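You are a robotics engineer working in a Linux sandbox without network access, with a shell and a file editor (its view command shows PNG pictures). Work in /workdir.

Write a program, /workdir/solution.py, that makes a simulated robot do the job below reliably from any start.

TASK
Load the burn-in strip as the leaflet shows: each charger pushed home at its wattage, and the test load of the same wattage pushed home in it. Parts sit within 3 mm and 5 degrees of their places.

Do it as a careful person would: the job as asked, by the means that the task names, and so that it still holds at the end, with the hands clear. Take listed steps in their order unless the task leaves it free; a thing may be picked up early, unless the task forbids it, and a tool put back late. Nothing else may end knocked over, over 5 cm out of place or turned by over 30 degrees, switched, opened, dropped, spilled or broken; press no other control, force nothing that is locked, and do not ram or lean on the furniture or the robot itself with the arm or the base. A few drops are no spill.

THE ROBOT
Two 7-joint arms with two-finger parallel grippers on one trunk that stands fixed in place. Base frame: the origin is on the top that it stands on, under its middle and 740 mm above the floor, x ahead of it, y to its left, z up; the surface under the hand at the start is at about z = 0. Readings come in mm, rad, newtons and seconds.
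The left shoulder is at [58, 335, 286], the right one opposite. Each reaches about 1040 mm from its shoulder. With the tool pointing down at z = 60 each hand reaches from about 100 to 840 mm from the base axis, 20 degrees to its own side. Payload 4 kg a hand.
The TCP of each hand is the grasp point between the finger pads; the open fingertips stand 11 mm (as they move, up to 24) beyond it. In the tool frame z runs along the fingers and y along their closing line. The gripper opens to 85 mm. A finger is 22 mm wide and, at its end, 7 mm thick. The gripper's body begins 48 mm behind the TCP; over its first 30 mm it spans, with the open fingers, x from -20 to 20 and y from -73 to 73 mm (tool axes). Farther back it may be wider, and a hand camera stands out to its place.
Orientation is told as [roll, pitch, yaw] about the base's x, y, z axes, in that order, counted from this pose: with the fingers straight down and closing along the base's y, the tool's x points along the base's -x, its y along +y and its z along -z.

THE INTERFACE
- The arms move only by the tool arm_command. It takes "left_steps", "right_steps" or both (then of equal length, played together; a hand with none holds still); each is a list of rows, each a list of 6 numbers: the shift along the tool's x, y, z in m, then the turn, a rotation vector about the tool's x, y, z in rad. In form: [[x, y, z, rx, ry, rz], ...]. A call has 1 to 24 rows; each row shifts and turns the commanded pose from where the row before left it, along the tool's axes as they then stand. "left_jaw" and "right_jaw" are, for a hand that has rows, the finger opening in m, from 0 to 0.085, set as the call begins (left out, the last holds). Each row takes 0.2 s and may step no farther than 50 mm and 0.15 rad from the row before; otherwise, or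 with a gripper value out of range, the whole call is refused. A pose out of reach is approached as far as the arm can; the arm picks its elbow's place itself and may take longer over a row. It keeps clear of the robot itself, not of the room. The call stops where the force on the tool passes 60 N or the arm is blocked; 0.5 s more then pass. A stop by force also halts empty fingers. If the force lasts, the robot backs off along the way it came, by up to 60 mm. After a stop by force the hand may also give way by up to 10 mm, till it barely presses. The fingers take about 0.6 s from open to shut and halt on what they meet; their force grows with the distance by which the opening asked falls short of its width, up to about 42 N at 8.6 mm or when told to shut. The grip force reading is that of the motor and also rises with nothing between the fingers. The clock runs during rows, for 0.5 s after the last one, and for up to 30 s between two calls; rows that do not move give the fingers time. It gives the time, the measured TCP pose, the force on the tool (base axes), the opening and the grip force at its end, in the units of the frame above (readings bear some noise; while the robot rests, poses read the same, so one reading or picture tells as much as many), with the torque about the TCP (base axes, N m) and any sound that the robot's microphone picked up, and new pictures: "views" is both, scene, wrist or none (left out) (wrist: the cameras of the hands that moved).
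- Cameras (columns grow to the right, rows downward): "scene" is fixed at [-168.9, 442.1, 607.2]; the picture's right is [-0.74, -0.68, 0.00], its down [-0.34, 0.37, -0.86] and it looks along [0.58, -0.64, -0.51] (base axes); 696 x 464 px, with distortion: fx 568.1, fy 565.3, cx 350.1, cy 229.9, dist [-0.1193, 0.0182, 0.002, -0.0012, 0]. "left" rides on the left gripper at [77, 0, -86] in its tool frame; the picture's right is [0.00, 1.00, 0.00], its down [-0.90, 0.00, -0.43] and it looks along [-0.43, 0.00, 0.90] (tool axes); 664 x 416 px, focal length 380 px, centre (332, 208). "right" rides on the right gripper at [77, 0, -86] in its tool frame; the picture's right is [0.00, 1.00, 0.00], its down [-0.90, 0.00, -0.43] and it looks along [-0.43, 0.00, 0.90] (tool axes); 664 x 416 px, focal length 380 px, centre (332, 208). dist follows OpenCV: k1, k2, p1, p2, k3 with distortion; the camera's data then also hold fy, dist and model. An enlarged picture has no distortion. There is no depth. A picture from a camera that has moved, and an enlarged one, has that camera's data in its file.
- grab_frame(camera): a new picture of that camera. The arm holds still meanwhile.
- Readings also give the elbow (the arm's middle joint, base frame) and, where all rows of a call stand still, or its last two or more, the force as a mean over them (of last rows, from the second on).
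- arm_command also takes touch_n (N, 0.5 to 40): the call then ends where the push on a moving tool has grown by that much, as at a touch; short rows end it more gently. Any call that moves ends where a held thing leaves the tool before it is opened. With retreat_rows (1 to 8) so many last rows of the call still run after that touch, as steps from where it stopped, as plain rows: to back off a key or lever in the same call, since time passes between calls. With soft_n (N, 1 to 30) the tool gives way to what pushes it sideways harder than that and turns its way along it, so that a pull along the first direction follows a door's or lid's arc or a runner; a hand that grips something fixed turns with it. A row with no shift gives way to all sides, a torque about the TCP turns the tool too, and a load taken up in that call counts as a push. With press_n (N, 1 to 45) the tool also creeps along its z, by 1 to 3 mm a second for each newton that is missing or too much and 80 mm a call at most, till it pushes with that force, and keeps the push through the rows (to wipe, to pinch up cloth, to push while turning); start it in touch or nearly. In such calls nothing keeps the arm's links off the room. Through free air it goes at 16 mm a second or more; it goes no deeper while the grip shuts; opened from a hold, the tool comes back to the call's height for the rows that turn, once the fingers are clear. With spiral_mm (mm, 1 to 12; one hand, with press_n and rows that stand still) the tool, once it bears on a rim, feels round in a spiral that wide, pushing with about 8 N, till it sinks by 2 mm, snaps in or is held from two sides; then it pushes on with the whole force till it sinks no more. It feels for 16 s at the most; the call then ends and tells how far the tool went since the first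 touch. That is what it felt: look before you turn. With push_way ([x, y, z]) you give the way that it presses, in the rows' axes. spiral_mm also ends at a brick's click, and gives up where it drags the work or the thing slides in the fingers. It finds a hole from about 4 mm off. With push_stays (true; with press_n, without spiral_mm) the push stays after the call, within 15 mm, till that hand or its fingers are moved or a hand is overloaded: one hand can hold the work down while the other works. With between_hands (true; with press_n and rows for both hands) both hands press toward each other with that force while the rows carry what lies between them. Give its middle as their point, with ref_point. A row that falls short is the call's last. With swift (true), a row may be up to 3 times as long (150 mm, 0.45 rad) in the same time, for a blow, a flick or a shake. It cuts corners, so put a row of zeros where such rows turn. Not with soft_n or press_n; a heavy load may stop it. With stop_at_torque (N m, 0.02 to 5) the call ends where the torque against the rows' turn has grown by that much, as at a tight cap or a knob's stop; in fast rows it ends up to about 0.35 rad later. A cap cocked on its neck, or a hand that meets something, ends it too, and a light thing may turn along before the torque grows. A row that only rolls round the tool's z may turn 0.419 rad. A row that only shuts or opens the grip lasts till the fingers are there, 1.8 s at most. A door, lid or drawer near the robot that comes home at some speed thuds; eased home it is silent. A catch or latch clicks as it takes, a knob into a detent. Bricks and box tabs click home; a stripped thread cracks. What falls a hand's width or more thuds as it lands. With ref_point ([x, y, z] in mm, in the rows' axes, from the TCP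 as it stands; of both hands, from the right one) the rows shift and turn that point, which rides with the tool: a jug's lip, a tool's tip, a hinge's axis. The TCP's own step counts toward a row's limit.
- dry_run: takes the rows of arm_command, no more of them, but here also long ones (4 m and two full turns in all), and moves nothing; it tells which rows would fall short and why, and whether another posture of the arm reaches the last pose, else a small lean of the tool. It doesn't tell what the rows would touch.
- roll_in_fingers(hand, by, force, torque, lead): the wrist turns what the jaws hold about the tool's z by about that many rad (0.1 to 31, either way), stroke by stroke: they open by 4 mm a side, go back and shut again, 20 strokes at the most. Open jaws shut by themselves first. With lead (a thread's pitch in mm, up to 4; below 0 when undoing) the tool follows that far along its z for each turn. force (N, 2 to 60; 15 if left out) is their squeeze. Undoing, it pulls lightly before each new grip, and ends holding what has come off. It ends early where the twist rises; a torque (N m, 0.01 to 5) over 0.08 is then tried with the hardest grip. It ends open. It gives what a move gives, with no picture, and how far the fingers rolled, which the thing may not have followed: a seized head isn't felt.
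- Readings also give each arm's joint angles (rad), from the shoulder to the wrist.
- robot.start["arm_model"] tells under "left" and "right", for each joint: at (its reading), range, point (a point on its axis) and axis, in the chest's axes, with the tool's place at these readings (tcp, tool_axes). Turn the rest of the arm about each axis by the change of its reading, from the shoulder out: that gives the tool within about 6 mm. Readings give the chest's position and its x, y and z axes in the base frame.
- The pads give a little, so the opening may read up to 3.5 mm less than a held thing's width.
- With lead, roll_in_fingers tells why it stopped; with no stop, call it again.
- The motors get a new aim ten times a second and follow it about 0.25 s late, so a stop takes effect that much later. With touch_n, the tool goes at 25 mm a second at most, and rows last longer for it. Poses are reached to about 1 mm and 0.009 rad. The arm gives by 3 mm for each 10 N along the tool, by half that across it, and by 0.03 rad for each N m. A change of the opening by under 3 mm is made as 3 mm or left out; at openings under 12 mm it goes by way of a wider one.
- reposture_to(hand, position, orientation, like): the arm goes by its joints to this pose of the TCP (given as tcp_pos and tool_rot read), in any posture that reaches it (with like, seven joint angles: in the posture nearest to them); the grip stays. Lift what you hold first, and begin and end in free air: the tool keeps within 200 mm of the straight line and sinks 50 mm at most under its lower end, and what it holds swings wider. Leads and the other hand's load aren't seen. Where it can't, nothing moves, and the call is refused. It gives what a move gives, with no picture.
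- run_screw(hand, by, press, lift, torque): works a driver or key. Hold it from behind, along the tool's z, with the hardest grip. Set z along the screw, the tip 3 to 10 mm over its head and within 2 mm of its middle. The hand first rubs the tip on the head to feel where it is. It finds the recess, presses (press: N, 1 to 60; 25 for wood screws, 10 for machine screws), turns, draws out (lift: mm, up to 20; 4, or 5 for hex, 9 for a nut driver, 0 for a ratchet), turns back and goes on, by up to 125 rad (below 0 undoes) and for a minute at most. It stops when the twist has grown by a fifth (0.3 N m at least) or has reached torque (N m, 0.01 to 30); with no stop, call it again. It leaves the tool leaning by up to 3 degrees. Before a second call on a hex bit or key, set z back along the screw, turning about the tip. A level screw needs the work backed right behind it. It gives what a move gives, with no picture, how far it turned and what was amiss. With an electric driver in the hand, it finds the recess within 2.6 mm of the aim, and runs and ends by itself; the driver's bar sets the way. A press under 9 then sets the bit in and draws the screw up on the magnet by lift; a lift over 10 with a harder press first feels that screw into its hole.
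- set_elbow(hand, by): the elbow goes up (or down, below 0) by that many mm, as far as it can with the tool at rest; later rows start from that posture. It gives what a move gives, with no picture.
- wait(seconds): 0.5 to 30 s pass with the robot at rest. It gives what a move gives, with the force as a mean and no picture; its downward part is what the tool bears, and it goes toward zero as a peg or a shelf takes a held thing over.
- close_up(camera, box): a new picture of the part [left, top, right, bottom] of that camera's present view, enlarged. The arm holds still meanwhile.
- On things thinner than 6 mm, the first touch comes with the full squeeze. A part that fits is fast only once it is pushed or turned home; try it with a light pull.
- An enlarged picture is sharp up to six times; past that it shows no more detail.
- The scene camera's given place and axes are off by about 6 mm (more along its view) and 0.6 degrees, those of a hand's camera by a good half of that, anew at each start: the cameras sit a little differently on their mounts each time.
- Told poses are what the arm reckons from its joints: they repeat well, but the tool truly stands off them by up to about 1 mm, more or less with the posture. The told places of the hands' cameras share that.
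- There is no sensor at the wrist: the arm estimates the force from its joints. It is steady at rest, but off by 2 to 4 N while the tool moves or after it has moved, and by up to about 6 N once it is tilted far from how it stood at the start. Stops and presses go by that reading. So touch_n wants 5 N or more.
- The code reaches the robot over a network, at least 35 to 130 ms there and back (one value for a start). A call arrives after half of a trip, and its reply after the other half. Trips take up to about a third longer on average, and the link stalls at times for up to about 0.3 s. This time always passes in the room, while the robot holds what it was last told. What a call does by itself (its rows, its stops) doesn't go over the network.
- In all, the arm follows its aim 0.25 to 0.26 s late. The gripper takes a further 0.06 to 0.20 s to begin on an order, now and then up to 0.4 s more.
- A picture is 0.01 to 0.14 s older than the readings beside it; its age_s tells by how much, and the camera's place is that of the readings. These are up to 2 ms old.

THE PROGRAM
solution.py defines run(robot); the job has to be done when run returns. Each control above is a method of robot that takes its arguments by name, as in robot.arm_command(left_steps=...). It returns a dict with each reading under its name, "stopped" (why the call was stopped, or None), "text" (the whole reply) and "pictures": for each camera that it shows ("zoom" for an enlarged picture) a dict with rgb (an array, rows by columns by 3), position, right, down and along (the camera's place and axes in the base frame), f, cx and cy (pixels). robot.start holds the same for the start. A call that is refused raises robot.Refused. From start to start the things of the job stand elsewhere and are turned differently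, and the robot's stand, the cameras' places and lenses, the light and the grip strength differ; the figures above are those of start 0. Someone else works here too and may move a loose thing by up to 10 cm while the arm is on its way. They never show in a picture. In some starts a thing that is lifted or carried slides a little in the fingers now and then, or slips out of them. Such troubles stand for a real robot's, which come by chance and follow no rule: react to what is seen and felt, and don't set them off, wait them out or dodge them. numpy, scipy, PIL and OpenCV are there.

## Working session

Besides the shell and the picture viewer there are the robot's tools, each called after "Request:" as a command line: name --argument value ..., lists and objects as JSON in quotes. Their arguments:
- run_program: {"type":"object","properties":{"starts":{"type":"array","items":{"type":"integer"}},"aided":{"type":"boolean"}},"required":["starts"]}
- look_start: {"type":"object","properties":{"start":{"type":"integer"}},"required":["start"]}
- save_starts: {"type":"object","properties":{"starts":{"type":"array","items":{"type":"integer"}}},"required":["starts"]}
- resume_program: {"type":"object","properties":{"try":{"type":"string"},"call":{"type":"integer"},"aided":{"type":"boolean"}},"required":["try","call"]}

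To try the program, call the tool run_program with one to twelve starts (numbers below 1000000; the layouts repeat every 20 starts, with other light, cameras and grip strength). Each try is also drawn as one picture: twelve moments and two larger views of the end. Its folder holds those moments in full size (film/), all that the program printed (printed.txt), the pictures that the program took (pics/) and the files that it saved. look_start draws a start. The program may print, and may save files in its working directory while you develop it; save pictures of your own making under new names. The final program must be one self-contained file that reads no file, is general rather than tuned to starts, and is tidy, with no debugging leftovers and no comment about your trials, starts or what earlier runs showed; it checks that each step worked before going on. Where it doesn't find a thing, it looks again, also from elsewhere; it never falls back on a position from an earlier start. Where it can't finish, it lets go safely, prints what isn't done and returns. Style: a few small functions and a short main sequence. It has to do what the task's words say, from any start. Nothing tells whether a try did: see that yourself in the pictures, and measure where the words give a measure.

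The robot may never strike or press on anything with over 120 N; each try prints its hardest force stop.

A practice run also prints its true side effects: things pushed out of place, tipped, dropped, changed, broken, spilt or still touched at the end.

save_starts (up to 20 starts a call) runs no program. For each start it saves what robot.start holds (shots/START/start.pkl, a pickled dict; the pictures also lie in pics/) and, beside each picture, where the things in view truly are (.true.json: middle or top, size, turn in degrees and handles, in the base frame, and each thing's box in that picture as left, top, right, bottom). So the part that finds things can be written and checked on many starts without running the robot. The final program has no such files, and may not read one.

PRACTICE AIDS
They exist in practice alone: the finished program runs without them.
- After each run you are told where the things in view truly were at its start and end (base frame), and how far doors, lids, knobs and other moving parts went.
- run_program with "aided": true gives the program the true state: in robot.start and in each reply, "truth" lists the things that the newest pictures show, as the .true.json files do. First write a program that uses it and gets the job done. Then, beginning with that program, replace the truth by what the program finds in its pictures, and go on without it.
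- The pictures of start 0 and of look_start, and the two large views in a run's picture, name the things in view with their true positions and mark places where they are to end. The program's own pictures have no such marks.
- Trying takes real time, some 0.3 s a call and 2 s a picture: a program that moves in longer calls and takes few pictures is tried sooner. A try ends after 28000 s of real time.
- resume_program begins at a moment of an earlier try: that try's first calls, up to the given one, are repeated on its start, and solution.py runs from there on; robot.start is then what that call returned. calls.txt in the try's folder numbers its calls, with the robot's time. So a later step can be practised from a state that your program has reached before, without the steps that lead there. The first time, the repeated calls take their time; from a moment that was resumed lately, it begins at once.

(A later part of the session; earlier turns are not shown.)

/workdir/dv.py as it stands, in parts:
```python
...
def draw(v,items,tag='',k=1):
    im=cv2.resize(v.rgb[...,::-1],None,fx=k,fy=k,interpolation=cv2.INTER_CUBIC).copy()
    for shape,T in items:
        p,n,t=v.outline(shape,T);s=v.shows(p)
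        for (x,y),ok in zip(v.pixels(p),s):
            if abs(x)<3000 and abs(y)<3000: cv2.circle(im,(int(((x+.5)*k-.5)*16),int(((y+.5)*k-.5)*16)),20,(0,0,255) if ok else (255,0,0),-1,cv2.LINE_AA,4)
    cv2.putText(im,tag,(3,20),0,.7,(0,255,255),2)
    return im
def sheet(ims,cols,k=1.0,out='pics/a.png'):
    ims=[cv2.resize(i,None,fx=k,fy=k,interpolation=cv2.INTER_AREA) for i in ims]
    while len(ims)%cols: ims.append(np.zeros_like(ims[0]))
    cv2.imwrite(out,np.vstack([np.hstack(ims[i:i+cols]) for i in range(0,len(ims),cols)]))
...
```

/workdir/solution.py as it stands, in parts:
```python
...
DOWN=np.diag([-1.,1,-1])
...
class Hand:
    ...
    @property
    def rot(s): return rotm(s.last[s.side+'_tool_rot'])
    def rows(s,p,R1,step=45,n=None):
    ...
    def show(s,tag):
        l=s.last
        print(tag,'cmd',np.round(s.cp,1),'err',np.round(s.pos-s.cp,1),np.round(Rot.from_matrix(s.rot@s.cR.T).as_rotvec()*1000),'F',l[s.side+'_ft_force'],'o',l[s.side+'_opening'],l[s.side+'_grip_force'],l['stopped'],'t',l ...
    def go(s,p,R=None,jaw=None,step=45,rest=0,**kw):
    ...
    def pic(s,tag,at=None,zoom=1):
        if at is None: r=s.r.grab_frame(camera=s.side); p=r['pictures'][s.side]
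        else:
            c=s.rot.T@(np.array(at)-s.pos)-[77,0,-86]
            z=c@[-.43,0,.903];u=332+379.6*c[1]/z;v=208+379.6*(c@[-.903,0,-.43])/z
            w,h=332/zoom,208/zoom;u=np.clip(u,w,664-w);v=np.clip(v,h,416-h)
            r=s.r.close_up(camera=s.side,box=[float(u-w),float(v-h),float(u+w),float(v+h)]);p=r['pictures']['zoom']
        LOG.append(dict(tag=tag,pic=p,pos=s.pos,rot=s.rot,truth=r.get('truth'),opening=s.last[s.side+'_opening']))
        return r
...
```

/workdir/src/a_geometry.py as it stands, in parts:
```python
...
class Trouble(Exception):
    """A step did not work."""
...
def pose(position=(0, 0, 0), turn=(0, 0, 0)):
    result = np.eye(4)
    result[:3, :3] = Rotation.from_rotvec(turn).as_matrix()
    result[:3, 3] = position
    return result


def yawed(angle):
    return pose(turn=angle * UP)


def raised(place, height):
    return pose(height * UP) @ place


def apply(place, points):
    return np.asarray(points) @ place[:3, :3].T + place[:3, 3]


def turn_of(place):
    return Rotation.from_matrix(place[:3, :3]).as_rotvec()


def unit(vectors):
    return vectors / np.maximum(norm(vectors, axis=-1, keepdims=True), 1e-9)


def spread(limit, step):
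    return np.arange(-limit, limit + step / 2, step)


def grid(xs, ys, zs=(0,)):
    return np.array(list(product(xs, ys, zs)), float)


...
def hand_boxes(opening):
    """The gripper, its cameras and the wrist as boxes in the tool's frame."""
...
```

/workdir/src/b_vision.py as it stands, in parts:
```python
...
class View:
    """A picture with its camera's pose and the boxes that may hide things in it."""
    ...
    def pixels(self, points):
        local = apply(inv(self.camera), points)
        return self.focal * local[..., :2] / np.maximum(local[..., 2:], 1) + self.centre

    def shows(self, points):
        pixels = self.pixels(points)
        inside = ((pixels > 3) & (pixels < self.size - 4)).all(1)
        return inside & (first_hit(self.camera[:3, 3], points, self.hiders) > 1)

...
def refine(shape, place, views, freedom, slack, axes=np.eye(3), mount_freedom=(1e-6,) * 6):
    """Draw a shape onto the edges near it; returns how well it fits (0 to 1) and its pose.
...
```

```bash
cd /workdir && cat > src/c_hand.py <<'EOF'

# ---------------------------------------------------------------- moving a hand

SHOULDER = np.array([58, -335, 286])
WRIST = np.array([0, 0, -309])
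MID_YAW = -2.6   # the tool's yaw at which the last joint is about in the middle of its range


def stance_of(place, yaw_near=MID_YAW):
    """A tool pose as x, y, z, lean about x and y, and yaw; paths run straight in these."""
    lean = unit(np.cross(place[:3, 2], UP)) * np.arccos(np.clip(-place[2, 2], -1, 1))
    level = pose(turn=-lean) @ place @ DOWN
    yaw = np.arctan2(level[1, 0], level[0, 0])
    return np.r_[place[:3, 3], lean[:2], yaw_near + (yaw - yaw_near + np.pi) % (2 * np.pi) - np.pi]


def place_of(stance):
    return pose(stance[:3], (*stance[3:5], 0)) @ yawed(stance[5]) @ DOWN


def subdivide(stances, step, turn=0.14):
    result = [stances[0]]
    for start, end in zip(stances, stances[1:]):
        change = end - start
        count = int(max(norm(change[:3]) / step, norm(change[3:]) / turn) + 0.999)
        result += [start + change * (k + 1) / count for k in range(count)]
    return np.array(result)


def rows_along(stances):
    places = [place_of(stance) for stance in stances]
    steps = [inv(a) @ b for a, b in zip(places, places[1:])]
    return [np.r_[step[:3, 3] / 1000, turn_of(step)].tolist() for step in steps]


def in_reach(place):
    return 255 < norm(apply(place, WRIST) - SHOULDER) < 715


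class Hand:
    """One arm with its gripper and camera. Every move starts from the measured pose."""

    def __init__(self, robot, side):
        self.robot, self.side = robot, side
        self.mount = np.eye(4)
        self.held_width = None
        self.read(robot.start)

    def read(self, reply):
        own = {key[len(self.side) + 1:]: value for key, value in reply.items() if key.startswith(self.side)}
        self.place = pose(own["tcp_pos"], Rotation.from_euler("xyz", own["tool_rot"]).as_rotvec()) @ DOWN
        self.roll = own["joint angles"][6]
        self.stance = stance_of(self.place, MID_YAW + self.roll)
        self.opening, self.push = own["opening"], own["ft_force"][2]
        self.snapped = "snap" in reply["text"]

    def command(self, rows, jaw=None, **options):
        """Play rows; returns whether they ended at a touch."""
        if jaw is not None:
            options[self.side + "_jaw"] = jaw / 1000
        reply = self.robot.arm_command(**{self.side + "_steps": rows}, **options)
        self.read(reply)
        stopped = reply["stopped"] or ""
        if self.held_width and (self.opening < self.held_width - 5 or "left the tool" in stopped):
            self.held_width = None
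            raise Trouble("it slipped out of the fingers")
        if stopped and "touch_n" not in options:
            raise Trouble(stopped)
        return bool(stopped)

    def follow(self, stances, step=30, **options):
        rows = rows_along(subdivide([self.stance, *stances], step)) + [[0.0] * 6]
        return any(self.command(rows[k:k + 24], **options) for k in range(0, len(rows), 24))

    def move(self, place, step=30, **options):
        """Go straight to a pose nearby; returns whether a touch ended the move."""
        return self.follow([stance_of(place, self.stance[5])], step, **options)

    def rise(self, height, step=15, **options):
        return self.move(raised(self.place, height), step, **options)

    def set_jaw(self, opening):
        self.held_width = None
        self.command([[0.0] * 6] * 2, jaw=opening)

    def can_visit(self, places):
        if not all(in_reach(place) for place in places):
            return False
        rows = rows_along(subdivide([self.stance, *map(stance_of, places)], 1000, 1.5))
        return "fall short" not in self.robot.dry_run(**{self.side + "_steps": rows[:24]})["text"]

    def look(self, hiders, target=None, span=80):
        """A picture, enlarged to be span mm high round the target if one is given."""
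        if target is None:
            picture = self.robot.grab_frame(camera=self.side)["pictures"][self.side]
        else:
            whole = self.robot.start["pictures"][self.side]
            size = np.array(whole["rgb"].shape[1::-1])
            view = View(whole, np.eye(4), None)
            view.camera = self.place @ inv(Hand(self.robot, self.side).place) @ view.camera @ self.mount
            half = size / 2 * min(1, span * view.focal / norm(target - view.camera[:3, 3]) / size[1])
            centre = np.clip(view.pixels(target), half, size - half)
            corners = np.r_[centre - half, centre + half].tolist()
            picture = self.robot.close_up(camera=self.side, box=corners)["pictures"]["zoom"]
        fingers = self.place @ hand_boxes(self.opening - 2)[:6]
        return View(picture, self.mount, np.concatenate([fingers, hiders]))

EOF
cat > src/d_cell.py <<'EOF'

# ---------------------------------------------------------------- what stands on the bench

# The leaflet's steps, from the 12 W outlet to the 65 W one: the charger's and the load's colours.
LEAFLET = [
    (12, "white", (235, 235, 235), "gold", (215, 185, 75)),
    (20, "black", (60, 62, 66), "red", (180, 55, 50)),
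    (30, "blue", (85, 125, 215), "silver", (205, 212, 220)),
    (45, "pink", (240, 150, 190), "purple", (125, 75, 180)),
    (65, "green", (70, 175, 105), "orange", (230, 135, 35)),
]
POCKETS = {CHARGER: [(-68, 35 + 60 * k, 19) for k in range(5)],
           LOAD: [(-68, -48 - 56 * k, 12) for k in range(5)]}
LANE = -15   # x on the pallet of the free lane between the racks and the strip
SURROUNDINGS = np.array([box((-700, -1200, -60), (700, 1200, -12)),
                         box((165, -1200, -12), (700, -330, 130)),
                         box((-200, 470, -12), (700, 1200, 150))])
EASEL = pose((135, 0, -12), (0, 0.47, 0)) @ box((0, -330, 0), (150, 330, 300))[None]
CLEARANCE = 25
MARGIN = 12

RESTING = (5, 5, 0.3, 0.003, 0.003, 0.05)
LOOSE = (5, 5, 5, 0.15, 0.15, 0.15)


class Part:
    def __init__(self, name, colour, shape, socket):
        self.name, self.colour, self.shape = name, colour, shape
        self.socket = socket      # its pose in the strip's frame once it is home
        self.plug = -(shape.boxes[:, 2, 3] - shape.boxes[:, 2, 2]).min()
        self.place = None
        self.lost = False
        self.pushed = False

    @property
    def middle(self):
        return apply(self.place, self.shape.middle)


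class Bench:
    """What the robot knows of the bench, and the hand that works on it."""

    def __init__(self, hand):
        self.hand = hand
        self.pallet = self.strip = None
        self.overviews = []
        self.parts = []
        for (watts, charger, tint, load, shade), outlet in zip(LEAFLET, OUTLETS):
            self.parts += [Part(f"{watts} W {charger} charger", tint, CHARGER, pose((*outlet, 0))),
                           Part(f"{watts} W {load} test load", shade, LOAD, pose((*outlet, HEIGHT)))]

    def obstacles(self, without=None, cores=False):
        things = [(PALLET, self.pallet), (STRIP, self.strip)]
        things += [(part.shape, part.place) for part in self.parts
                   if part is not without and part.place is not None and not part.lost]
        return np.concatenate([self.pallet @ SURROUNDINGS, self.pallet @ EASEL,
                               *(place @ (shape.cores if cores else shape.boxes) for shape, place in things)])

    def look(self, part=None, target=None, span=80):
        return self.hand.look(self.obstacles(part, cores=True)[len(SURROUNDINGS) + 1:], target, span)

    def offset(self, part):
        """How far a part is from home: sideways, upward, and its worst angle in degrees."""
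        relative = inv(self.strip @ part.socket) @ part.place
        angle = min(norm(turn_of(yawed(flip) @ relative)) for flip in (0, np.pi))
        return norm(relative[:2, 3]), relative[2, 3], np.degrees(angle)

    def is_entered(self, part):
        aside, above, angle = self.offset(part)
        return aside < 2.5 and above < part.plug - 2.5 and angle < 8

    def is_home(self, part):
        aside, above, angle = self.offset(part)
        return part.pushed and not part.lost and aside < 2.5 and above < 2 and angle < 5


def travel(bench, goal, part=None, held=None):
    """Take the hand to a pose, no higher than it takes to pass over things.

    held is the pose in the tool's frame of a part in the fingers, which goes by the lane.
    """
    hand, obstacles = bench.hand, bench.obstacles(part)
    moving = hand_boxes(hand.opening)
    start, end = hand.stance.copy(), stance_of(goal)
    corners = [start[:3], end[:3]]
    if part is not None:
        moving = np.concatenate([moving, held @ part.shape.boxes])
        corners[1:1] = [apply(bench.pallet, (LANE, apply(inv(bench.pallet), c)[1], 0)) for c in corners]
    along = np.r_[0, np.cumsum(norm(np.diff(np.array(corners)[:, :2], axis=0), axis=1) + 1e-6)]
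    floor = min(start[2], end[2])
    path = subdivide([np.r_[corner[:2], floor, (start + (end - start) * share)[3:]]
                      for corner, share in zip(corners, along / along[-1])], 30)
    sag = 0 if part is None else CLEARANCE - MARGIN
    for stance in path:
        while stance[2] < 400 and not (
                gap(raised(place_of(stance), -sag) @ moving, obstacles) > MARGIN - 1
                and norm(apply(place_of(stance), WRIST) - SHOULDER) > 250):
            stance[2] += 6
    heights = np.r_[start[2] if part is None else floor, path[:, 2], end[2] if part is None else floor]
    path[:, 2] = np.max([heights[:-2], heights[1:-1], heights[2:]], axis=0)
    hand.follow([*path, end])
    if norm(hand.place[:3, 3] - goal[:3, 3]) > 2 or norm(turn_of(inv(goal) @ hand.place)) > 0.01:
        hand.follow([end])
    if norm(hand.place[:3, 3] - goal[:3, 3]) > 5 or norm(turn_of(inv(goal) @ hand.place)) > 0.05:
        raise Trouble("the arm did not reach its pose")


def tool_above(frame, position, yaw):
    return frame @ pose(position) @ yawed(yaw) @ DOWN


def park(hand):
    """Take the idle hand up and to its own side, unwinding its wrist."""
    hand.follow([np.r_[330, 400, 380, 0, 0, hand.stance[5] - np.sign(hand.roll)]], 45)


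def first_sight(hand):
    """The strip's rough pose, from high over the bench."""
    guesses = [(pose((370, -150, 54), angle * UP), grid(spread(140, 4), spread(240, 4)))
               for angle in spread(0.36, 0.03)]
    for x, y in ((300, -150), (260, -280), (260, -20), (400, -150)):
        hand.follow([np.array([x, y, 330, 0, 0, -0.2])], 45)
        score, place = match(STRIP, guesses, [hand.look(np.zeros((0, 4, 4)))], RESTING, 4)
        if score > 0.5:
            return place
    raise Trouble("the strip is not to be seen")


def overview_poses(bench):
    return [tool_above(bench.pallet, (x, y, 320), yaw)
            for x, y, yaw in ((-20, 150, -0.2), (-20, -150, -0.2), (60, -150, -np.pi), (60, 150, -np.pi))]


def take_views(bench, places):
    views = []
    for place in places:
        travel(bench, place)
        views.append(bench.look())
    return views


def survey(bench):
    """Find the strip and the pallet, and from the strip how the camera sits on the hand."""
    hand = bench.hand
    bench.strip = first_sight(hand)
    bench.pallet = bench.strip @ pose((-58, 0, -42))
    views = take_views(bench, overview_poses(bench))
    guesses = [(bench.pallet @ yawed(angle), grid(spread(120, 5), spread(120, 5))) for angle in spread(0.36, 0.02)]
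    bench.pallet = match(PALLET, guesses, views[:2], RESTING, 5)[1]
    bench.overviews = views[:]
    views += take_views(bench, [tool_above(bench.strip, (0, 0, 110), yaw) for yaw in (-np.pi, -np.pi / 2, 0)])
    before = views[0].camera
    bench.strip[2, 3] = 54
    score, bench.strip = refine(STRIP, bench.strip, views, (5, 5, 0.1, 0.003, 0.003, 0.05), 6,
                                mount_freedom=(4, 4, 4, 0.01, 0.01, 0.01))
    hand.mount = inv(before) @ views[0].camera
    bench.pallet[2, 3] = 12
    other_score, bench.pallet = refine(PALLET, bench.pallet, views, RESTING, 6)
    if min(score, other_score) < 0.4:
        raise Trouble("the pictures of the strip and the pallet do not agree")


def colour_at(views, points, white):
    """The colour seen at the points, as hue and lightness against that at the white points."""
    samples = []
    for view in views:
        if view.shows(points).all() and view.shows(white).any():
            seen, reference = (np.median(view.image[tuple(view.pixels(p).round().astype(int).T[::-1])], 0)
                               for p in (points, white[view.shows(white)]))
            samples.append(seen / reference)
    return np.median(samples, 0) if samples else np.ones(3)


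def identify(bench):
    """Tell by colour which part stands in which pocket of its rack."""
    white = apply(bench.strip, grid([-7, 23], [-120, -60, 0, 60, 120]))
    for shape, pockets in POCKETS.items():
        top = grid([-9, 9] if shape is CHARGER else [-4, 4], [-5, 0, 5], [HEIGHT])
        places = [bench.pallet @ pose(pocket) for pocket in pockets]
        parts = [part for part in bench.parts if part.shape is shape]
        seen = np.log([colour_at(bench.overviews, apply(place, top), white) for place in places])
        known = np.log([np.add(part.colour, 25) / 245 for part in parts])
        difference = known[:, None] - seen[None]
        cost = norm(difference - 0.6 * difference.mean(2, keepdims=True), axis=2) ** 2
        for index, pocket in zip(*linear_sum_assignment(cost)):
            parts[index].place = places[pocket]


def track_strip(bench, part=None, hiders=None):
    """Measure the strip anew; the parts in it go with it."""
    view = bench.look(part)
    if hiders is not None:
        view.hiders = np.concatenate([view.hiders, hiders])
    freedom = (5, 5, 0.5, 0.004, 0.004, 0.05)
    score, place = match(STRIP, [(bench.strip, grid(spread(9, 1.5), spread(9, 1.5)))], [view], freedom, 1.5)
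    if score < 0.5:
        guesses = [(bench.strip @ yawed(angle), grid(spread(120, 3), spread(120, 3))) for angle in spread(0.6, 0.025)]
        score, place = match(STRIP, guesses, [view], freedom, 3, keep=12)
    if score < 0.5:
        raise Trouble("the strip is not to be seen")
    for other in bench.parts:
        if other is not part and bench.is_entered(other):
            other.place = place @ inv(bench.strip) @ other.place
    bench.strip = place


def sight(bench, part, heights=(0,), lift=0.3):
    """Measure a part anew that should be about where it was; raises if it is not there."""
    view = bench.look(part, part.middle)
    guesses = [(pose(part.middle, angle * UP) @ pose(-part.middle) @ part.place,
                grid(spread(6, 1), spread(6, 1), heights)) for angle in spread(0.12, 0.06)]
    score, place = match(part.shape, guesses, [view], (2, 2, lift, 0.01, 0.01, 0.1), 1)
    if score < 0.55:
        raise Trouble("it is not where it was")
    part.place = place

EOF
cat > src/f_job.py <<'EOF'

# ---------------------------------------------------------------- choosing a grip

LEANS = np.radians([0, 10, -10, 20, -20, 32, -32, 45, -45, 65, -65])
STANDOFF = 45
REGRIP_SPOTS = [((40, -240), 1), ((40, 240), -1)]   # on the pallet: where, and which way the plug points


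class Grip:
    """A way to hold a part: the tool's pose in the part's frame, and the jaw's widths."""

    def __init__(self, tool, width, room, cover, cost):
        self.tool, self.width, self.cover, self.cost = tool, width, cover, cost
        self.open = width + 2 * room


def grips(bench, part):
    """The ways in which the open fingers fit round a part as it stands or lies."""
    shape = part.shape
    obstacles = np.concatenate([bench.obstacles(part), part.place @ shape.cores])
    body = apply(shape.boxes[0], grid(*[spread(0.9, 0.2)] * 3))
    widths = [2 * shape.boxes[0, 0, 0], 2 * shape.boxes[0, 1, 1], HEIGHT + part.plug]
    for axis, sign, lean, room in product(range(3), (1, -1), LEANS, (8, 3)):
        closing = sign * part.place[:3, axis]
        if abs(closing[2]) > 0.75:
            continue
        upward = unit(UP - closing[2] * closing)
        tool = np.eye(4)
        tool[:3] = np.array([np.cross(upward, closing), closing, -upward,
                             apply(part.place, (0, 0, 30 if axis < 2 else HEIGHT - widths[2] / 2))]).T
        tool = tool @ pose(turn=(0, lean, 0)) @ pose((0, 0, -8))
        for lift in range(0, 26):
            lifted = pose(lift * upward) @ tool
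            if min(gap(lifted @ hand_boxes(widths[axis] + 2 * room), obstacles),
                   gap(lifted @ hand_boxes(widths[axis])[[0, 3]], obstacles[:-len(shape.cores)])) > 1.8:
                x, _, z = apply(inv(lifted) @ part.place, body).T
                cover = np.mean((np.abs(x) < 11) & (z < 22) & (z > -14))
                cost = abs(lean) - 2 * cover + (room < 8) + (widths[axis] != max(widths[:2])) * (0.6 + axis / 4)
                if cover > 0.15:
                    yield Grip(inv(part.place) @ lifted, widths[axis], room, cover, cost)
                break


def destinations(bench, part):
    """(cost, pose) of the part in its socket, either way round, or laid down to be gripped anew."""
    socket = bench.strip @ part.socket
    for flip in (0, np.pi):
        yield flip / 4, socket @ yawed(flip)
    for order, ((x, y), way) in enumerate(REGRIP_SPOTS):
        for quarter in range(4):
            lying = pose(turn=(way * np.pi / 2, 0, 0)) @ yawed(quarter * np.pi / 2) @ pose(-part.shape.middle)
            height = part.shape.boxes[0, 1 - quarter % 2, 1 - quarter % 2]
            yield 10 + order, bench.pallet @ pose((x, y, height)) @ lying


def plan(bench, part):
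    """The handiest grip with which the arm can take the part to a destination."""
    options = []
    for grip, (cost, goal) in product(list(grips(bench, part)), list(destinations(bench, part))):
        pick, put = part.place @ grip.tool, goal @ grip.tool
        lean = np.arccos(np.clip(-put[2, 2], -1, 1))
        if lean < 1.2 and in_reach(pick) and in_reach(put):
            twist = abs(stance_of(pick)[5] + 0.7) + abs(stance_of(put)[5] + 0.7)
            options.append((grip.cost + cost + 2 * lean + 0.05 * twist, grip, goal, pick, put))
    for _, grip, goal, pick, put in sorted(options, key=lambda option: option[0]):
        if (gap(put @ hand_boxes(grip.open), bench.obstacles(part)) > 1
                and gap(put @ hand_boxes(grip.open)[6:], bench.obstacles(part)) > 6
                and bench.hand.can_visit([raised(pick, STANDOFF), pick, raised(put, STANDOFF), put])):
            return grip, goal
    raise Trouble("the fingers have no room to take it")


# ---------------------------------------------------------------- handling a part

def pick(bench, part, grip):
    """Look at the part from just above, grip it and lift it; returns its pose in the tool."""
    hand = bench.hand
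    hand.set_jaw(grip.open)
    travel(bench, raised(part.place @ grip.tool, STANDOFF))
    sight(bench, part)
    tool = part.place @ grip.tool
    hand.move(raised(tool, STANDOFF - 5))
    if hand.move(tool, 5, touch_n=10) and norm(hand.place[:3, 3] - tool[:3, 3]) > 3:
        raise Trouble("the fingers met something on the way down")
    held = inv(hand.place) @ part.place
    hand.set_jaw(0)
    if not -3.5 < hand.opening - grip.width < 2.5:
        raise Trouble("the fingers did not close on it")
    hand.held_width = hand.opening
    hand.rise(part.plug + CLEARANCE, 10)
    return held


def pose_in_hand(bench, part, held, tip_height=None):
    """Measure where the part sits in the fingers, in which it may have slid and turned."""
    hand = bench.hand
    place = hand.place @ held
    middle, axes = apply(place, part.shape.middle), hand.place[:3, :3]
    view = bench.look(part, middle, 62)
    shifts = grid(spread(10, 1), [0], spread(16, 1) + 8) @ axes.T
    guesses = [(pose(middle, axes[:, 1] * angle) @ pose(-middle) @ place, shifts) for angle in spread(0.35, 0.05)]
    score, place = match(part.shape, guesses, [view], (4, 0.5, 4, 0.004, 0.1, 0.01), 1, axes)
    if score < 0.55:
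        raise Trouble("it is not to be seen in the fingers")
    if tip_height is not None:
        tip = apply(place, (0, 0, -part.plug))
        ray = tip - view.camera[:3, 3]
        place = pose(ray * (tip_height - tip[2]) / ray[2]) @ place
    return inv(hand.place) @ place


def enter(bench, part, held, goal):
    """Line the plug up with its socket and lower it into the mouth; returns its depth there."""
    hand = bench.hand
    in_strip = inv(bench.strip) @ goal
    travel(bench, raised(goal @ inv(held), part.plug + CLEARANCE), part, held)
    blocked = False
    for attempt in range(7):
        surface = (bench.strip @ in_strip)[2, 3]
        held = pose_in_hand(bench, part, held, surface if blocked else None)
        track_strip(bench, part, hand.place @ held @ part.shape.boxes)
        tool = bench.strip @ in_strip @ inv(held)
        if blocked:
            hand.rise(5)
        if norm(hand.place[:2, 3] - tool[:2, 3]) > 15:
            travel(bench, raised(tool, part.plug + CLEARANCE), part, held)
            blocked = False
            continue
        blocked = hand.move(raised(tool, part.plug + 5), 5, touch_n=8)
        if blocked or attempt == 0:
            continue
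        hand.move(raised(tool, part.plug + 5))
        blocked = hand.rise(-5 - part.plug * 0.6, 2, touch_n=7)
        depth = tool[2, 3] + part.plug - hand.place[2, 3]
        if depth > 1.5:
            return depth
    raise Trouble("its plug did not go into the socket")


def push(hand, travel_left, most_force):
    """Push down step by step until the part snaps home, then take the load off."""
    bottom = hand.place[2, 3] - travel_left
    snapped = hand.snapped
    for _ in range(30):
        if snapped or hand.push > most_force or hand.place[2, 3] < bottom:
            break
        hand.follow([hand.stance - np.r_[1.5 * UP, 0, 0, 0]] * 2)
        snapped = hand.snapped
    firm = hand.push > most_force
    hand.rise(0.25 * max(hand.push, 0))
    return snapped, firm


def release(bench, part, opening):
    """Let go, lift the hand clear and look how the part stands."""
    bench.hand.set_jaw(opening)
    bench.hand.rise(STANDOFF)
    track_strip(bench)
    sight(bench, part, spread(10, 2) + 6, lift=5)


def move_part(bench, part):
    """Plug the part in or, if no grip allows that, lay it where one does."""
    hand = bench.hand
    grip, goal = plan(bench, part)
    held = pick(bench, part, grip)
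    if goal[2, 2] > 0.9:
        in_strip = inv(bench.strip) @ goal
        depth = enter(bench, part, held, goal)
        part.pushed, _ = push(hand, part.plug - depth + 3, 50 if grip.cover > 0.45 else 20)
        goal = bench.strip @ in_strip
    else:
        travel(bench, raised(goal @ inv(held), CLEARANCE), part, held)
        hand.rise(-CLEARANCE, 4, touch_n=6)
    part.place = goal
    release(bench, part, grip.open)


def press_home(bench, part):
    """Press an entered part the rest of the way with the closed fingertips."""
    hand = bench.hand
    top = bench.strip @ part.socket @ pose((0, 0, HEIGHT + 24))
    above = bench.offset(part)[1]
    for tool in (tool_above(top, (0, 0, 0), yaw) for yaw in (-np.pi / 2, 0, -np.pi)):
        if gap(tool @ hand_boxes(0)[[1, 2, 4, 5, 6, 7, 8]], bench.obstacles()) > 5 and hand.can_visit([tool]):
            break
    hand.set_jaw(0)
    travel(bench, raised(tool, above + 15))
    hand.move(tool, 3, touch_n=7)
    part.pushed = any(push(hand, hand.place[2, 3] - tool[2, 3] + 3, 54))
    hand.rise(20)
    release(bench, part, 50)


def let_go(bench):
    """Set down whatever the fingers hold, on the lane, and lift the hand."""
    hand = bench.hand
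    if hand.held_width:
        hand.held_width = None
        hand.rise(40)
        spot = apply(inv(bench.pallet), hand.place[:3, 3])
        hand.move(pose(apply(bench.pallet, (LANE, *spot[1:])) - hand.place[:3, 3]) @ hand.place)
        hand.rise(20 - spot[2], 5, touch_n=6)
        hand.set_jaw(min(hand.opening + 12, 85))
    hand.rise(STANDOFF)


def fit(bench, part):
    """Get a part home from wherever it is; returns whether it is."""
    for _ in range(12):
        try:
            if part.lost:
                find(bench, part)
            elif bench.is_home(part):
                return True
            elif bench.is_entered(part):
                press_home(bench, part)
            else:
                move_part(bench, part)
        except Trouble as trouble:
            print(f"{part.name}: {trouble}")
            part.lost, part.pushed = True, False
            let_go(bench)
    return bench.is_home(part)


def run(robot):
    park(Hand(robot, "left"))
    bench = Bench(Hand(robot, "right"))
    survey(bench)
    identify(bench)
    for charger, load in zip(bench.parts[::2], bench.parts[1::2]):
        if fit(bench, charger):
            fit(bench, load)
    travel(bench, overview_poses(bench)[0])
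    missing = [part.name for part in bench.parts if not bench.is_home(part)]
    print("Not done: " + ", ".join(missing) if missing else "All chargers and test loads are home.")
EOF
cat > src/e_find.py <<'EOF'

# ---------------------------------------------------------------- finding a part that has gone astray

def find(bench, part):
    raise Trouble("no search yet")

EOF
cat > tail.py <<'EOF'


# ======================= development harness (not part of the program)
import builtins, pickle, time, sys, traceback
np.set_printoptions(suppress=True, precision=2, linewidth=220)
_out = open("out.txt", "w"); _LOG = []; _S = {}
def log(*a): builtins.print("%6.1f" % _S.get("clock", 0), *a, file=_out, flush=True)
def print(*a): log("PRINT", *a); builtins.print(*a)
def v6(T): return np.r_[T[:3, 3], turn_of(T) * 1000].round(1)
def _stack():
    f = sys._getframe(2); n = []
    while f and len(n) < 12: n.append(f.f_code.co_name); f = f.f_back
    return [x for x in n if x[0] != "<" and x not in ("wrapped", "look", "follow", "command", "move", "rise", "run", "_run", "fit", "match")]
class _Spy:
    def __init__(s, r): s.r = r; s.start = r.start; s.Refused = r.Refused
    def __getattr__(s, name):
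        def wrapped(**k):
            r = getattr(s.r, name)(**k)
            _S["clock"] = r.get("clock", _S.get("clock", 0))
            if r.get("truth"): _S["truth"] = r["truth"]
            if r.get("pictures"): _S["pic"] = list(r["pictures"].values())[-1]
            if name == "arm_command":
                side = "left" if "left_steps" in k else "right"
                extra = [x[:110] for x in r["text"].split("\n") if x.startswith(("heard", "stopped", "hardest")) or "short" in x]
                log("  cmd", _stack()[0], side[0], len(k[side + "_steps"]), np.array(r[side + "_tcp_pos"]), np.array(r[side + "_tool_rot"]), "F", np.array(r[side + "_ft_force"]), r[side + "_opening"], "j", np.round(r[side + "_joint angles"], 1), "e", np.round(r[side + "_elbow"]), *extra)
            if name == "dry_run" and "short" in r["text"]: log("  dry", r["text"][:150].replace("\n", " "))
            return r
        return wrapped
_look = Hand.look
def look(self, *a, **k):
    v = _look(self, *a, **k); v.id = len(_LOG)
    p = dict(_S["pic"]); p["rgb"] = cv2.imencode(".png", p["rgb"])[1]
    _LOG.append(dict(kind="view", tag=_stack()[0], stack=_stack(), pic=p, mount=self.mount.copy(), hiders=v.hiders, tool=self.place.copy(), opening=self.opening, truth=_S.get("truth"), part=_S.get("part")))
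    return v
Hand.look = look
_match = match
def match(shape, guesses, views, *a, **k):
    t = time.time(); s, T = _match(shape, guesses, views, *a, **k)
    name = [n for n, x in globals().items() if x is shape][0]
    log("match", _stack()[0], name, "views", [v.id for v in views], "%.2f" % s, v6(T), "%.1fs" % (time.time() - t))
    _LOG.append(dict(kind="match", tag=_stack()[0], shape=name, views=[v.id for v in views], hiders=[v.hiders for v in views], score=s, place=T, guess=guesses[len(guesses) // 2][0], part=_S.get("part")))
    return s, T
def _trace(name, show):
    f = globals()[name]
    def wrapped(*a, **k):
        r = f(*a, **k); log(name.upper(), *show(r, *a)); return r
    globals()[name] = wrapped
_trace("survey", lambda r, b: (v6(b.strip), v6(b.pallet), v6(b.hand.mount)))
_trace("identify", lambda r, b: ([(p.name.split()[2], round(apply(inv(b.pallet), p.middle)[1])) for p in b.parts],))
_trace("plan", lambda r, b, p: (p.name, "w", r[0].width, r[0].open, "cover %.2f" % r[0].cover, stance_of(p.place @ r[0].tool), stance_of(r[1] @ r[0].tool)))
_trace("pose_in_hand", lambda r, b, p, h, *x: ("moved", apply(r, (0, 0, -p.plug)) - apply(h, (0, 0, -p.plug)), (turn_of(r @ inv(h)) * 57.3), x))
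_trace("enter", lambda r, b, p, *x: (p.name, "depth %.1f" % r))
_trace("push", lambda r, *x: (r,))
_trace("release", lambda r, b, p, *x: (p.name, np.array(b.offset(p))))
_fit = fit
def fit(bench, part):
    _S["part"] = part.name; _S["bench"] = bench; log("=====", part.name); return _fit(bench, part)
_run = run
def run(robot):
    t = time.time()
    try: _run(_Spy(robot))
    finally:
        log("END real %.0f s" % (time.time() - t)); pickle.dump(_LOG, open("log.pkl", "wb"))
EOF
cat > build.sh <<'EOF'
#!/bin/bash
cd /workdir; cat src/*.py "$@" > solution.py; python3 -m py_compile solution.py && wc -l solution.py
EOF
chmod +x build.sh; ./build.sh tail.py
```

```text
942 solution.py
```

Request:
run_program --starts '[9]' --aided true

```text
start 9: the program crashed; ended at 29 s after 17 calls; force stops 0; side effects: none; picture: runs/010_start9/film.png
truly, at the start (base frame, mm): white charger middle [262.0, -55.0, 44.0], turned -90.0 degrees; gold test load middle [262.0, -254.0, 41.0], turned -90.0 degrees; black charger middle [262.0, 125.0, 44.0], turned -90.0 degrees; red test load middle [262.0, -422.0, 41.0], turned -90.0 degrees; blue charger middle [262.0, -115.0, 44.0], turned -90.0 degrees; silver test load middle [262.0, -198.0, 41.0], turned -90.0 degrees; pink charger middle [262.0, 5.0, 44.0], turned -90.0 degrees; purple test load middle [262.0, -366.0, 41.0], turned -90.0 degrees; green charger middle [262.0, 65.0, 44.0], turned -90.0 degrees; orange test load middle [262.0, -310.0, 41.0], turned -90.0 degrees; burn-in strip middle [388.0, -150.0, 33.0], turned -90.0 degrees; burn-in leaflet middle [613.0, -101.0, 133.0], turned -85.0 degrees; burn-in pallet middle [330.0, -150.0, 16.0], turned -90.0 degrees; blue t-shirt middle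 [306.0, 453.0, 44.0], its own corners (two of the hem, then the upper outer ends) [[213.0, 445.0, 3.0], [317.0, 471.0, 2.0], [226.0, 328.0, 12.0], [239.0, 512.0, 1.0]], the middle of its top edge [416.0, 422.0, 4.0], 12% lying open
truly, at the end (base frame, mm): white charger middle [262.0, -55.0, 44.0], turned -90.0 degrees; gold test load middle [262.0, -254.0, 41.0], turned -90.0 degrees; black charger middle [262.0, 125.0, 44.0], turned -90.0 degrees; red test load middle [262.0, -422.0, 41.0], turned -90.0 degrees; blue charger middle [262.0, -115.0, 44.0], turned -90.0 degrees; silver test load middle [262.0, -198.0, 41.0], turned -90.0 degrees; pink charger middle [262.0, 5.0, 44.0], turned -90.0 degrees; purple test load middle [262.0, -366.0, 41.0], turned -90.0 degrees; green charger middle [262.0, 65.0, 44.0], turned -90.0 degrees; orange test load middle [262.0, -310.0, 41.0], turned -90.0 degrees; burn-in strip middle [388.0, -150.0, 33.0], turned -90.0 degrees; burn-in pallet middle [330.0, -150.0, 16.0], turned -90.0 degrees; burn-in leaflet middle [613.0, -101.0, 133.0], turned -85.0 degrees; blue t-shirt middle [306.0, 453.0, 44.0], its own corners (two of the hem, then the upper outer ends) [[213.0, 445.0, 3.0], [317.0, 471.0, 2.0], [226.0, 328.0, 12.0], [239.0, 512.0, 1.0]], the middle of its top edge [416.0, 422.0, 4.0], 12% lying open
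Traceback (most recent call last):
  File "solution.py", line 940, in run
    try: _run(_Spy(robot))
         ~~~~^^^^^^^^^^^^^
  File "solution.py", line 872, in run
    survey(bench)
    ~~~~~~^^^^^^^
  File "solution.py", line 925, in wrapped
    r = f(*a, **k); log(name.upper(), *show(r, *a)); return r
  File "solution.py", line 580, in survey
    raise Trouble("the pictures of the strip and the pallet do not agree")
<run_path>.Trouble: the pictures of the strip and the pallet do not agree
```

```bash
cd /workdir && cut -c1-230 runs/010_start9/out.txt; cat >> dv.py <<'EOF'
def load(run):
    L=pickle.load(open(f'/workdir/runs/{run}/log.pkl','rb'));return L
def view(L,i,mount=None,hiders=None):
    e=L[i];p=dict(e['pic']);p['rgb']=cv2.imdecode(p['rgb'],1)
    v=View(p,e['mount'] if mount is None else mount,e['hiders'] if hiders is None else hiders);v.rgb=p['rgb'];v.id=i;return v
def showmatch(L,m,k=0):
    v=view(L,m['views'][k],hiders=m['hiders'][k]);return draw(v,[(globals()[m['shape']],m['place'])],'%d %s %.2f'%(v.id,m['tag'],m['score']))
EOF
python3 - <<'EOF'
from dv import *
L=load('010_start9');ims=[showmatch(L,m) for m in L if m['kind']=='match']
ims+=[draw(view(L,i),[]) for i,e in enumerate(L) if e['kind']=='view'][2:]
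sheet(ims,4,.7)
EOF
```

```text
   2.6   cmd park l 9 [331.9 393.7 378.1] [ 0.   -0.   -0.97] F [ 2.5 -1.1 -1.6] 85.3 j [-1.1  0.9 -2.3  1.7  0.7  2.   3.1] e [199. 637. 538.] left hand out of reach, approached as far as the arm can: row 8 (row 8: joint 6, 7 at 
   4.0   cmd first_sight r 4 [ 299.4 -149.9  330.1] [-0.  -0.  -0.2] F [2.2 0.3 0.1] 85.3 j [-0.3  0.  -0.9  1.8  0.   1.4  2.3] e [  56. -337.  707.]
   4.0 match first_sight STRIP views [0] 0.65 [ 389.1 -149.9   55.4   -0.6   -5.9   -0.1] 0.9s
   7.1   cmd travel r 7 [310.    0.4 332.9] [-0.   0.  -0.2] F [ 1.  -0.3 -1.4] 85.3 j [ 0.3  0.4 -0.9  1.5  0.3  1.5  1.7] e [ 209. -294.  678.]
  10.2   cmd travel r 12 [ 309.1 -300.7  332.9] [ 0.01 -0.01 -0.2 ] F [ 0.3  1.  -0.5] 85.3 j [-0.5 -0.2 -0.5  1.9 -0.1  1.4  3. ] e [  -2. -304.  701.]
  15.4   cmd travel r 22 [ 389.7 -299.   333.2] [0.   0.   3.14] F [ 0.3 -0.1 -1.6] 85.3 j [-0.5  0.1 -0.6  1.7  0.1  1.4 -0.2] e [  85. -352.  705.]
  18.3   cmd travel r 11 [388.8   0.3 333.3] [0.   0.01 3.14] F [ 0.1  0.2 -0.5] 85.3 j [ 0.3  0.5 -0.8  1.3  0.4  1.5 -1.1] e [ 245. -280.  661.]
  18.3 match survey PALLET views [2, 3] 0.79 [ 328.8 -149.6   14.    -2.4   -8.5   -0.3] 0.6s
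  22.1   cmd travel r 12 [ 388.  -149.9  165.4] [0.   0.01 3.14] F [ 0.   0.4 -0.5] 85.3 j [-0.1  0.5 -0.8  1.9  0.4  0.9 -0.9] e [ 241. -354.  665.]
  25.4   cmd travel r 13 [ 388.  -149.6  164.9] [ 0.    0.   -1.57] F [ 1.9 -0.6  0.6] 85.3 j [-0.3  0.7 -1.2  1.9  0.7  1.1  0.3] e [ 302. -415.  620.]
  28.8   cmd travel r 13 [ 387.5 -149.6  165.1] [ 0.   -0.01  0.  ] F [-0.4  0.9 -0.4] 85.3 j [-0.4  1.  -1.6  1.9  1.   1.4  1.6] e [ 374. -458.  535.]
  28.8 END real 21 s
```

View /workdir/pics/a.png

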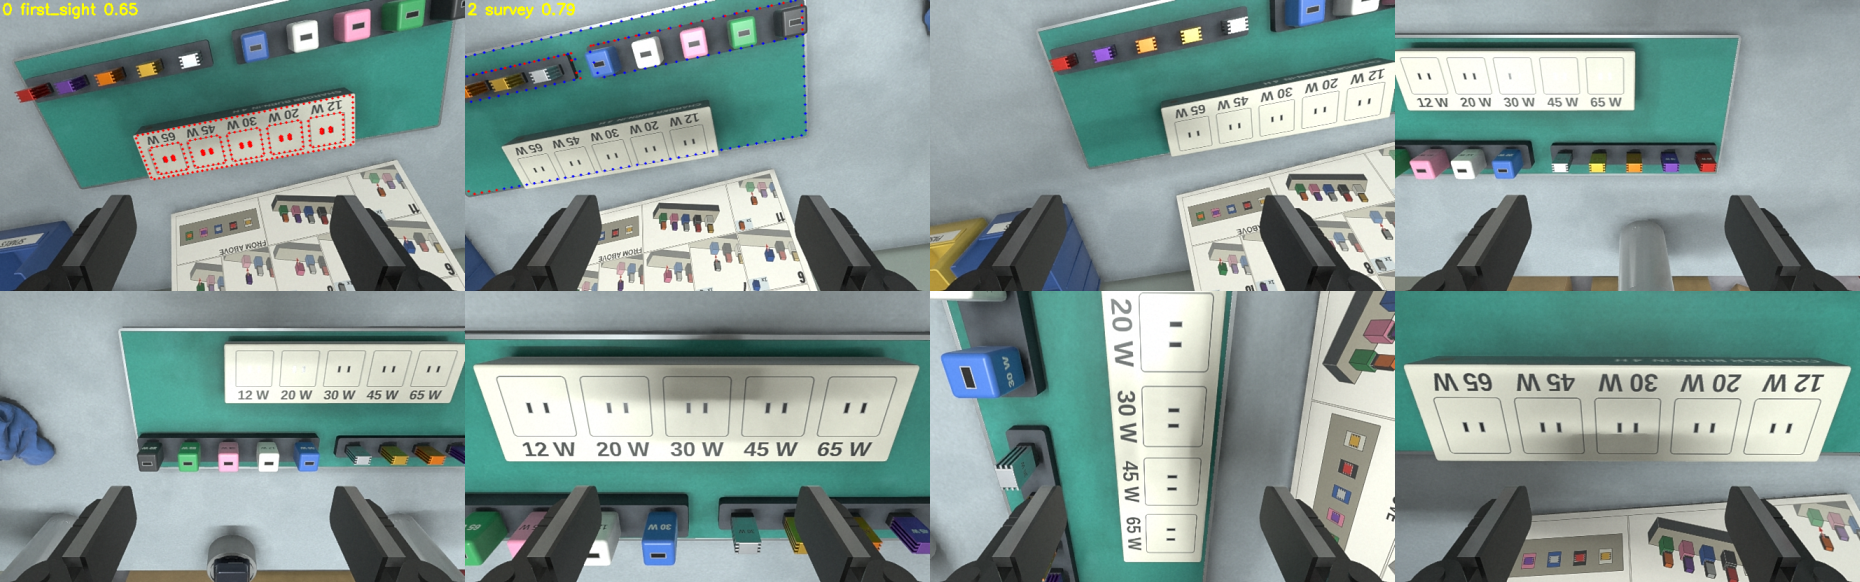

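```bash
cd /workdir && python3 - <<'EOF'
s=open('src/d_cell.py').read()
a=s.index("    def obstacles(");b=s.index("    def offset(")
s=s[:a]+'''    def things(self, without=None, fixtures=True):
        """The shapes and poses of what is known to stand on the bench."""
        found = [(part.shape, part.place) for part in self.parts if part is not without and not part.lost]
        return found + fixtures * [(PALLET, self.pallet), (STRIP, self.strip)]

    def obstacles(self, without=None):
        return np.concatenate([self.pallet @ SURROUNDINGS, self.pallet @ EASEL,
                               *(place @ shape.boxes for shape, place in self.things(without))])

'''+s[b:]
s=s.replace("""        self.place = None
        self.lost = False
""","""        self.place = np.eye(4)
        self.lost = True
""")
s=s.replace("parts[index].place = places[pocket]","parts[index].place, parts[index].lost = places[pocket], False")
s=s.replace("hand.stance[5] - np.sign(hand.roll)","hand.stance[5] + np.sign(hand.roll)")
s=s.replace("hand.look(np.zeros((0, 4, 4)))","hand.look()")
s=s.replace("views.append(bench.look())","views.append(bench.hand.look())")
s=s.replace('''def track_strip(bench, part=None, hiders=None):
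    """Measure the strip anew; the parts in it go with it."""
    view = bench.look(part)
    if hiders is not None:
        view.hiders = np.concatenate([view.hiders, hiders])
''','''def track_strip(bench, part=None):
    """Measure the strip anew; the parts in it go with it, save the one in the fingers."""
    view = bench.hand.look(bench.things(fixtures=False))
''')
s=s.replace("view = bench.look(part, part.middle)","view = bench.hand.look(bench.things(part), part.middle)")
open('src/d_cell.py','w').write(s)
s=open('src/c_hand.py').read()
a=s.index("    def look(")
s=s[:a]+'''    def look(self, things=(), target=None, span=80):
        """A picture in which the things may hide others; round a target, one span mm high."""
        if target is None:
            picture = self.robot.grab_frame(camera=self.side)["pictures"][self.side]
        else:
            whole = self.whole_view
            seen = apply(inv(self.place @ self.on_tool @ self.mount), target)
            half = whole.size / 2 * min(1, span * whole.focal / seen[2] / whole.size[1])
            centre = np.clip(whole.pixels(apply(whole.camera, seen)), half, whole.size - half)
            corners = np.r_[centre - half, centre + half].tolist()
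            picture = self.robot.close_up(camera=self.side, box=corners)["pictures"]["zoom"]
        fingers = self.place @ hand_boxes(self.opening - 2)[:6]
        return View(picture, self.mount, np.concatenate([fingers, *(place @ shape.cores for shape, place in things)]))

'''
s=s.replace('''        self.read(robot.start)
''','''        self.read(robot.start)
        self.whole_view = View(robot.start["pictures"][side], self.mount, None)
        self.on_tool = inv(self.place) @ self.whole_view.camera
''')
open('src/c_hand.py','w').write(s)
s=open('src/f_job.py').read()
s=s.replace("view = bench.look(part, middle, 62)","view = hand.look([], middle, 62)")
s=s.replace("""        track_strip(bench, part, hand.place @ held @ part.shape.boxes)
""","""        part.place = hand.place @ held
        track_strip(bench, part)
""")
open('src/f_job.py','w').write(s)
EOF
./build.sh tail.py
```

```text
940 solution.py
```

Request:
run_program --starts '[9]' --aided true

```text
start 9: the program ran to its end; ended at 429 s after 363 calls; force stops 0; side effects: none; picture: runs/011_start9/film.png
truly, at the start (base frame, mm): white charger middle [262.0, -55.0, 44.0], turned -90.0 degrees; gold test load middle [262.0, -254.0, 41.0], turned -90.0 degrees; black charger middle [262.0, 125.0, 44.0], turned -90.0 degrees; red test load middle [262.0, -422.0, 41.0], turned -90.0 degrees; blue charger middle [262.0, -115.0, 44.0], turned -90.0 degrees; silver test load middle [262.0, -198.0, 41.0], turned -90.0 degrees; pink charger middle [262.0, 5.0, 44.0], turned -90.0 degrees; purple test load middle [262.0, -366.0, 41.0], turned -90.0 degrees; green charger middle [262.0, 65.0, 44.0], turned -90.0 degrees; orange test load middle [262.0, -310.0, 41.0], turned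 -90.0 degrees; burn-in strip middle [388.0, -150.0, 33.0], turned -90.0 degrees; burn-in leaflet middle [613.0, -101.0, 133.0], turned -85.0 degrees; burn-in pallet middle [330.0, -150.0, 16.0], turned -90.0 degrees; blue t-shirt middle [306.0, 453.0, 44.0], its own corners (two of the hem, then the upper outer ends) [[213.0, 445.0, 3.0], [317.0, 471.0, 2.0], [226.0, 328.0, 12.0], [239.0, 512.0, 1.0]], the middle of its top edge [416.0, 422.0, 4.0], 12% lying open
truly, at the end (base frame, mm): white charger middle [397.0, -29.0, 67.0], turned -90.0 degrees; gold test load middle [397.0, -29.0, 113.0], turned -90.0 degrees; black charger middle [397.0, -89.0, 67.0], turned -90.0 degrees; red test load middle [397.0, -89.0, 113.0], turned -90.0 degrees; blue charger middle [397.0, -149.0, 67.0], turned -90.0 degrees; silver test load middle [397.0, -149.0, 113.0], turned -90.0 degrees; pink charger middle [397.0, -209.0, 67.0], turned -90.0 degrees; purple test load middle [397.0, -209.0, 114.0], turned -90.0 degrees; green charger middle [397.0, -269.0, 67.0], turned -90.0 degrees; orange test load middle [511.0, -255.0, 12.0], turned 60.0 degrees; blue t-shirt middle [306.0, 453.0, 44.0], its own corners (two of the hem, then the upper outer ends) [[213.0, 445.0, 3.0], [317.0, 471.0, 2.0], [226.0, 328.0, 12.0], [239.0, 512.0, 1.0]], the middle of its top edge [416.0, 422.0, 4.0], 12% lying open; burn-in strip middle [389.0, -149.0, 33.0], turned -90.0 degrees; burn-in pallet middle [330.0, -149.0, 16.0], turned -90.0 degrees; burn-in leaflet middle [613.0, -101.0, 133.0], turned -85.0 degrees
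65 W orange test load: it is not where it was
65 W orange test load: no search yet
65 W orange test load: no search yet
65 W orange test load: no search yet
65 W orange test load: no search yet
65 W orange test load: no search yet
65 W orange test load: no search yet
65 W orange test load: no search yet
65 W orange test load: no search yet
65 W orange test load: no search yet
65 W orange test load: no search yet
65 W orange test load: no search yet
Not done: 65 W orange test load
```

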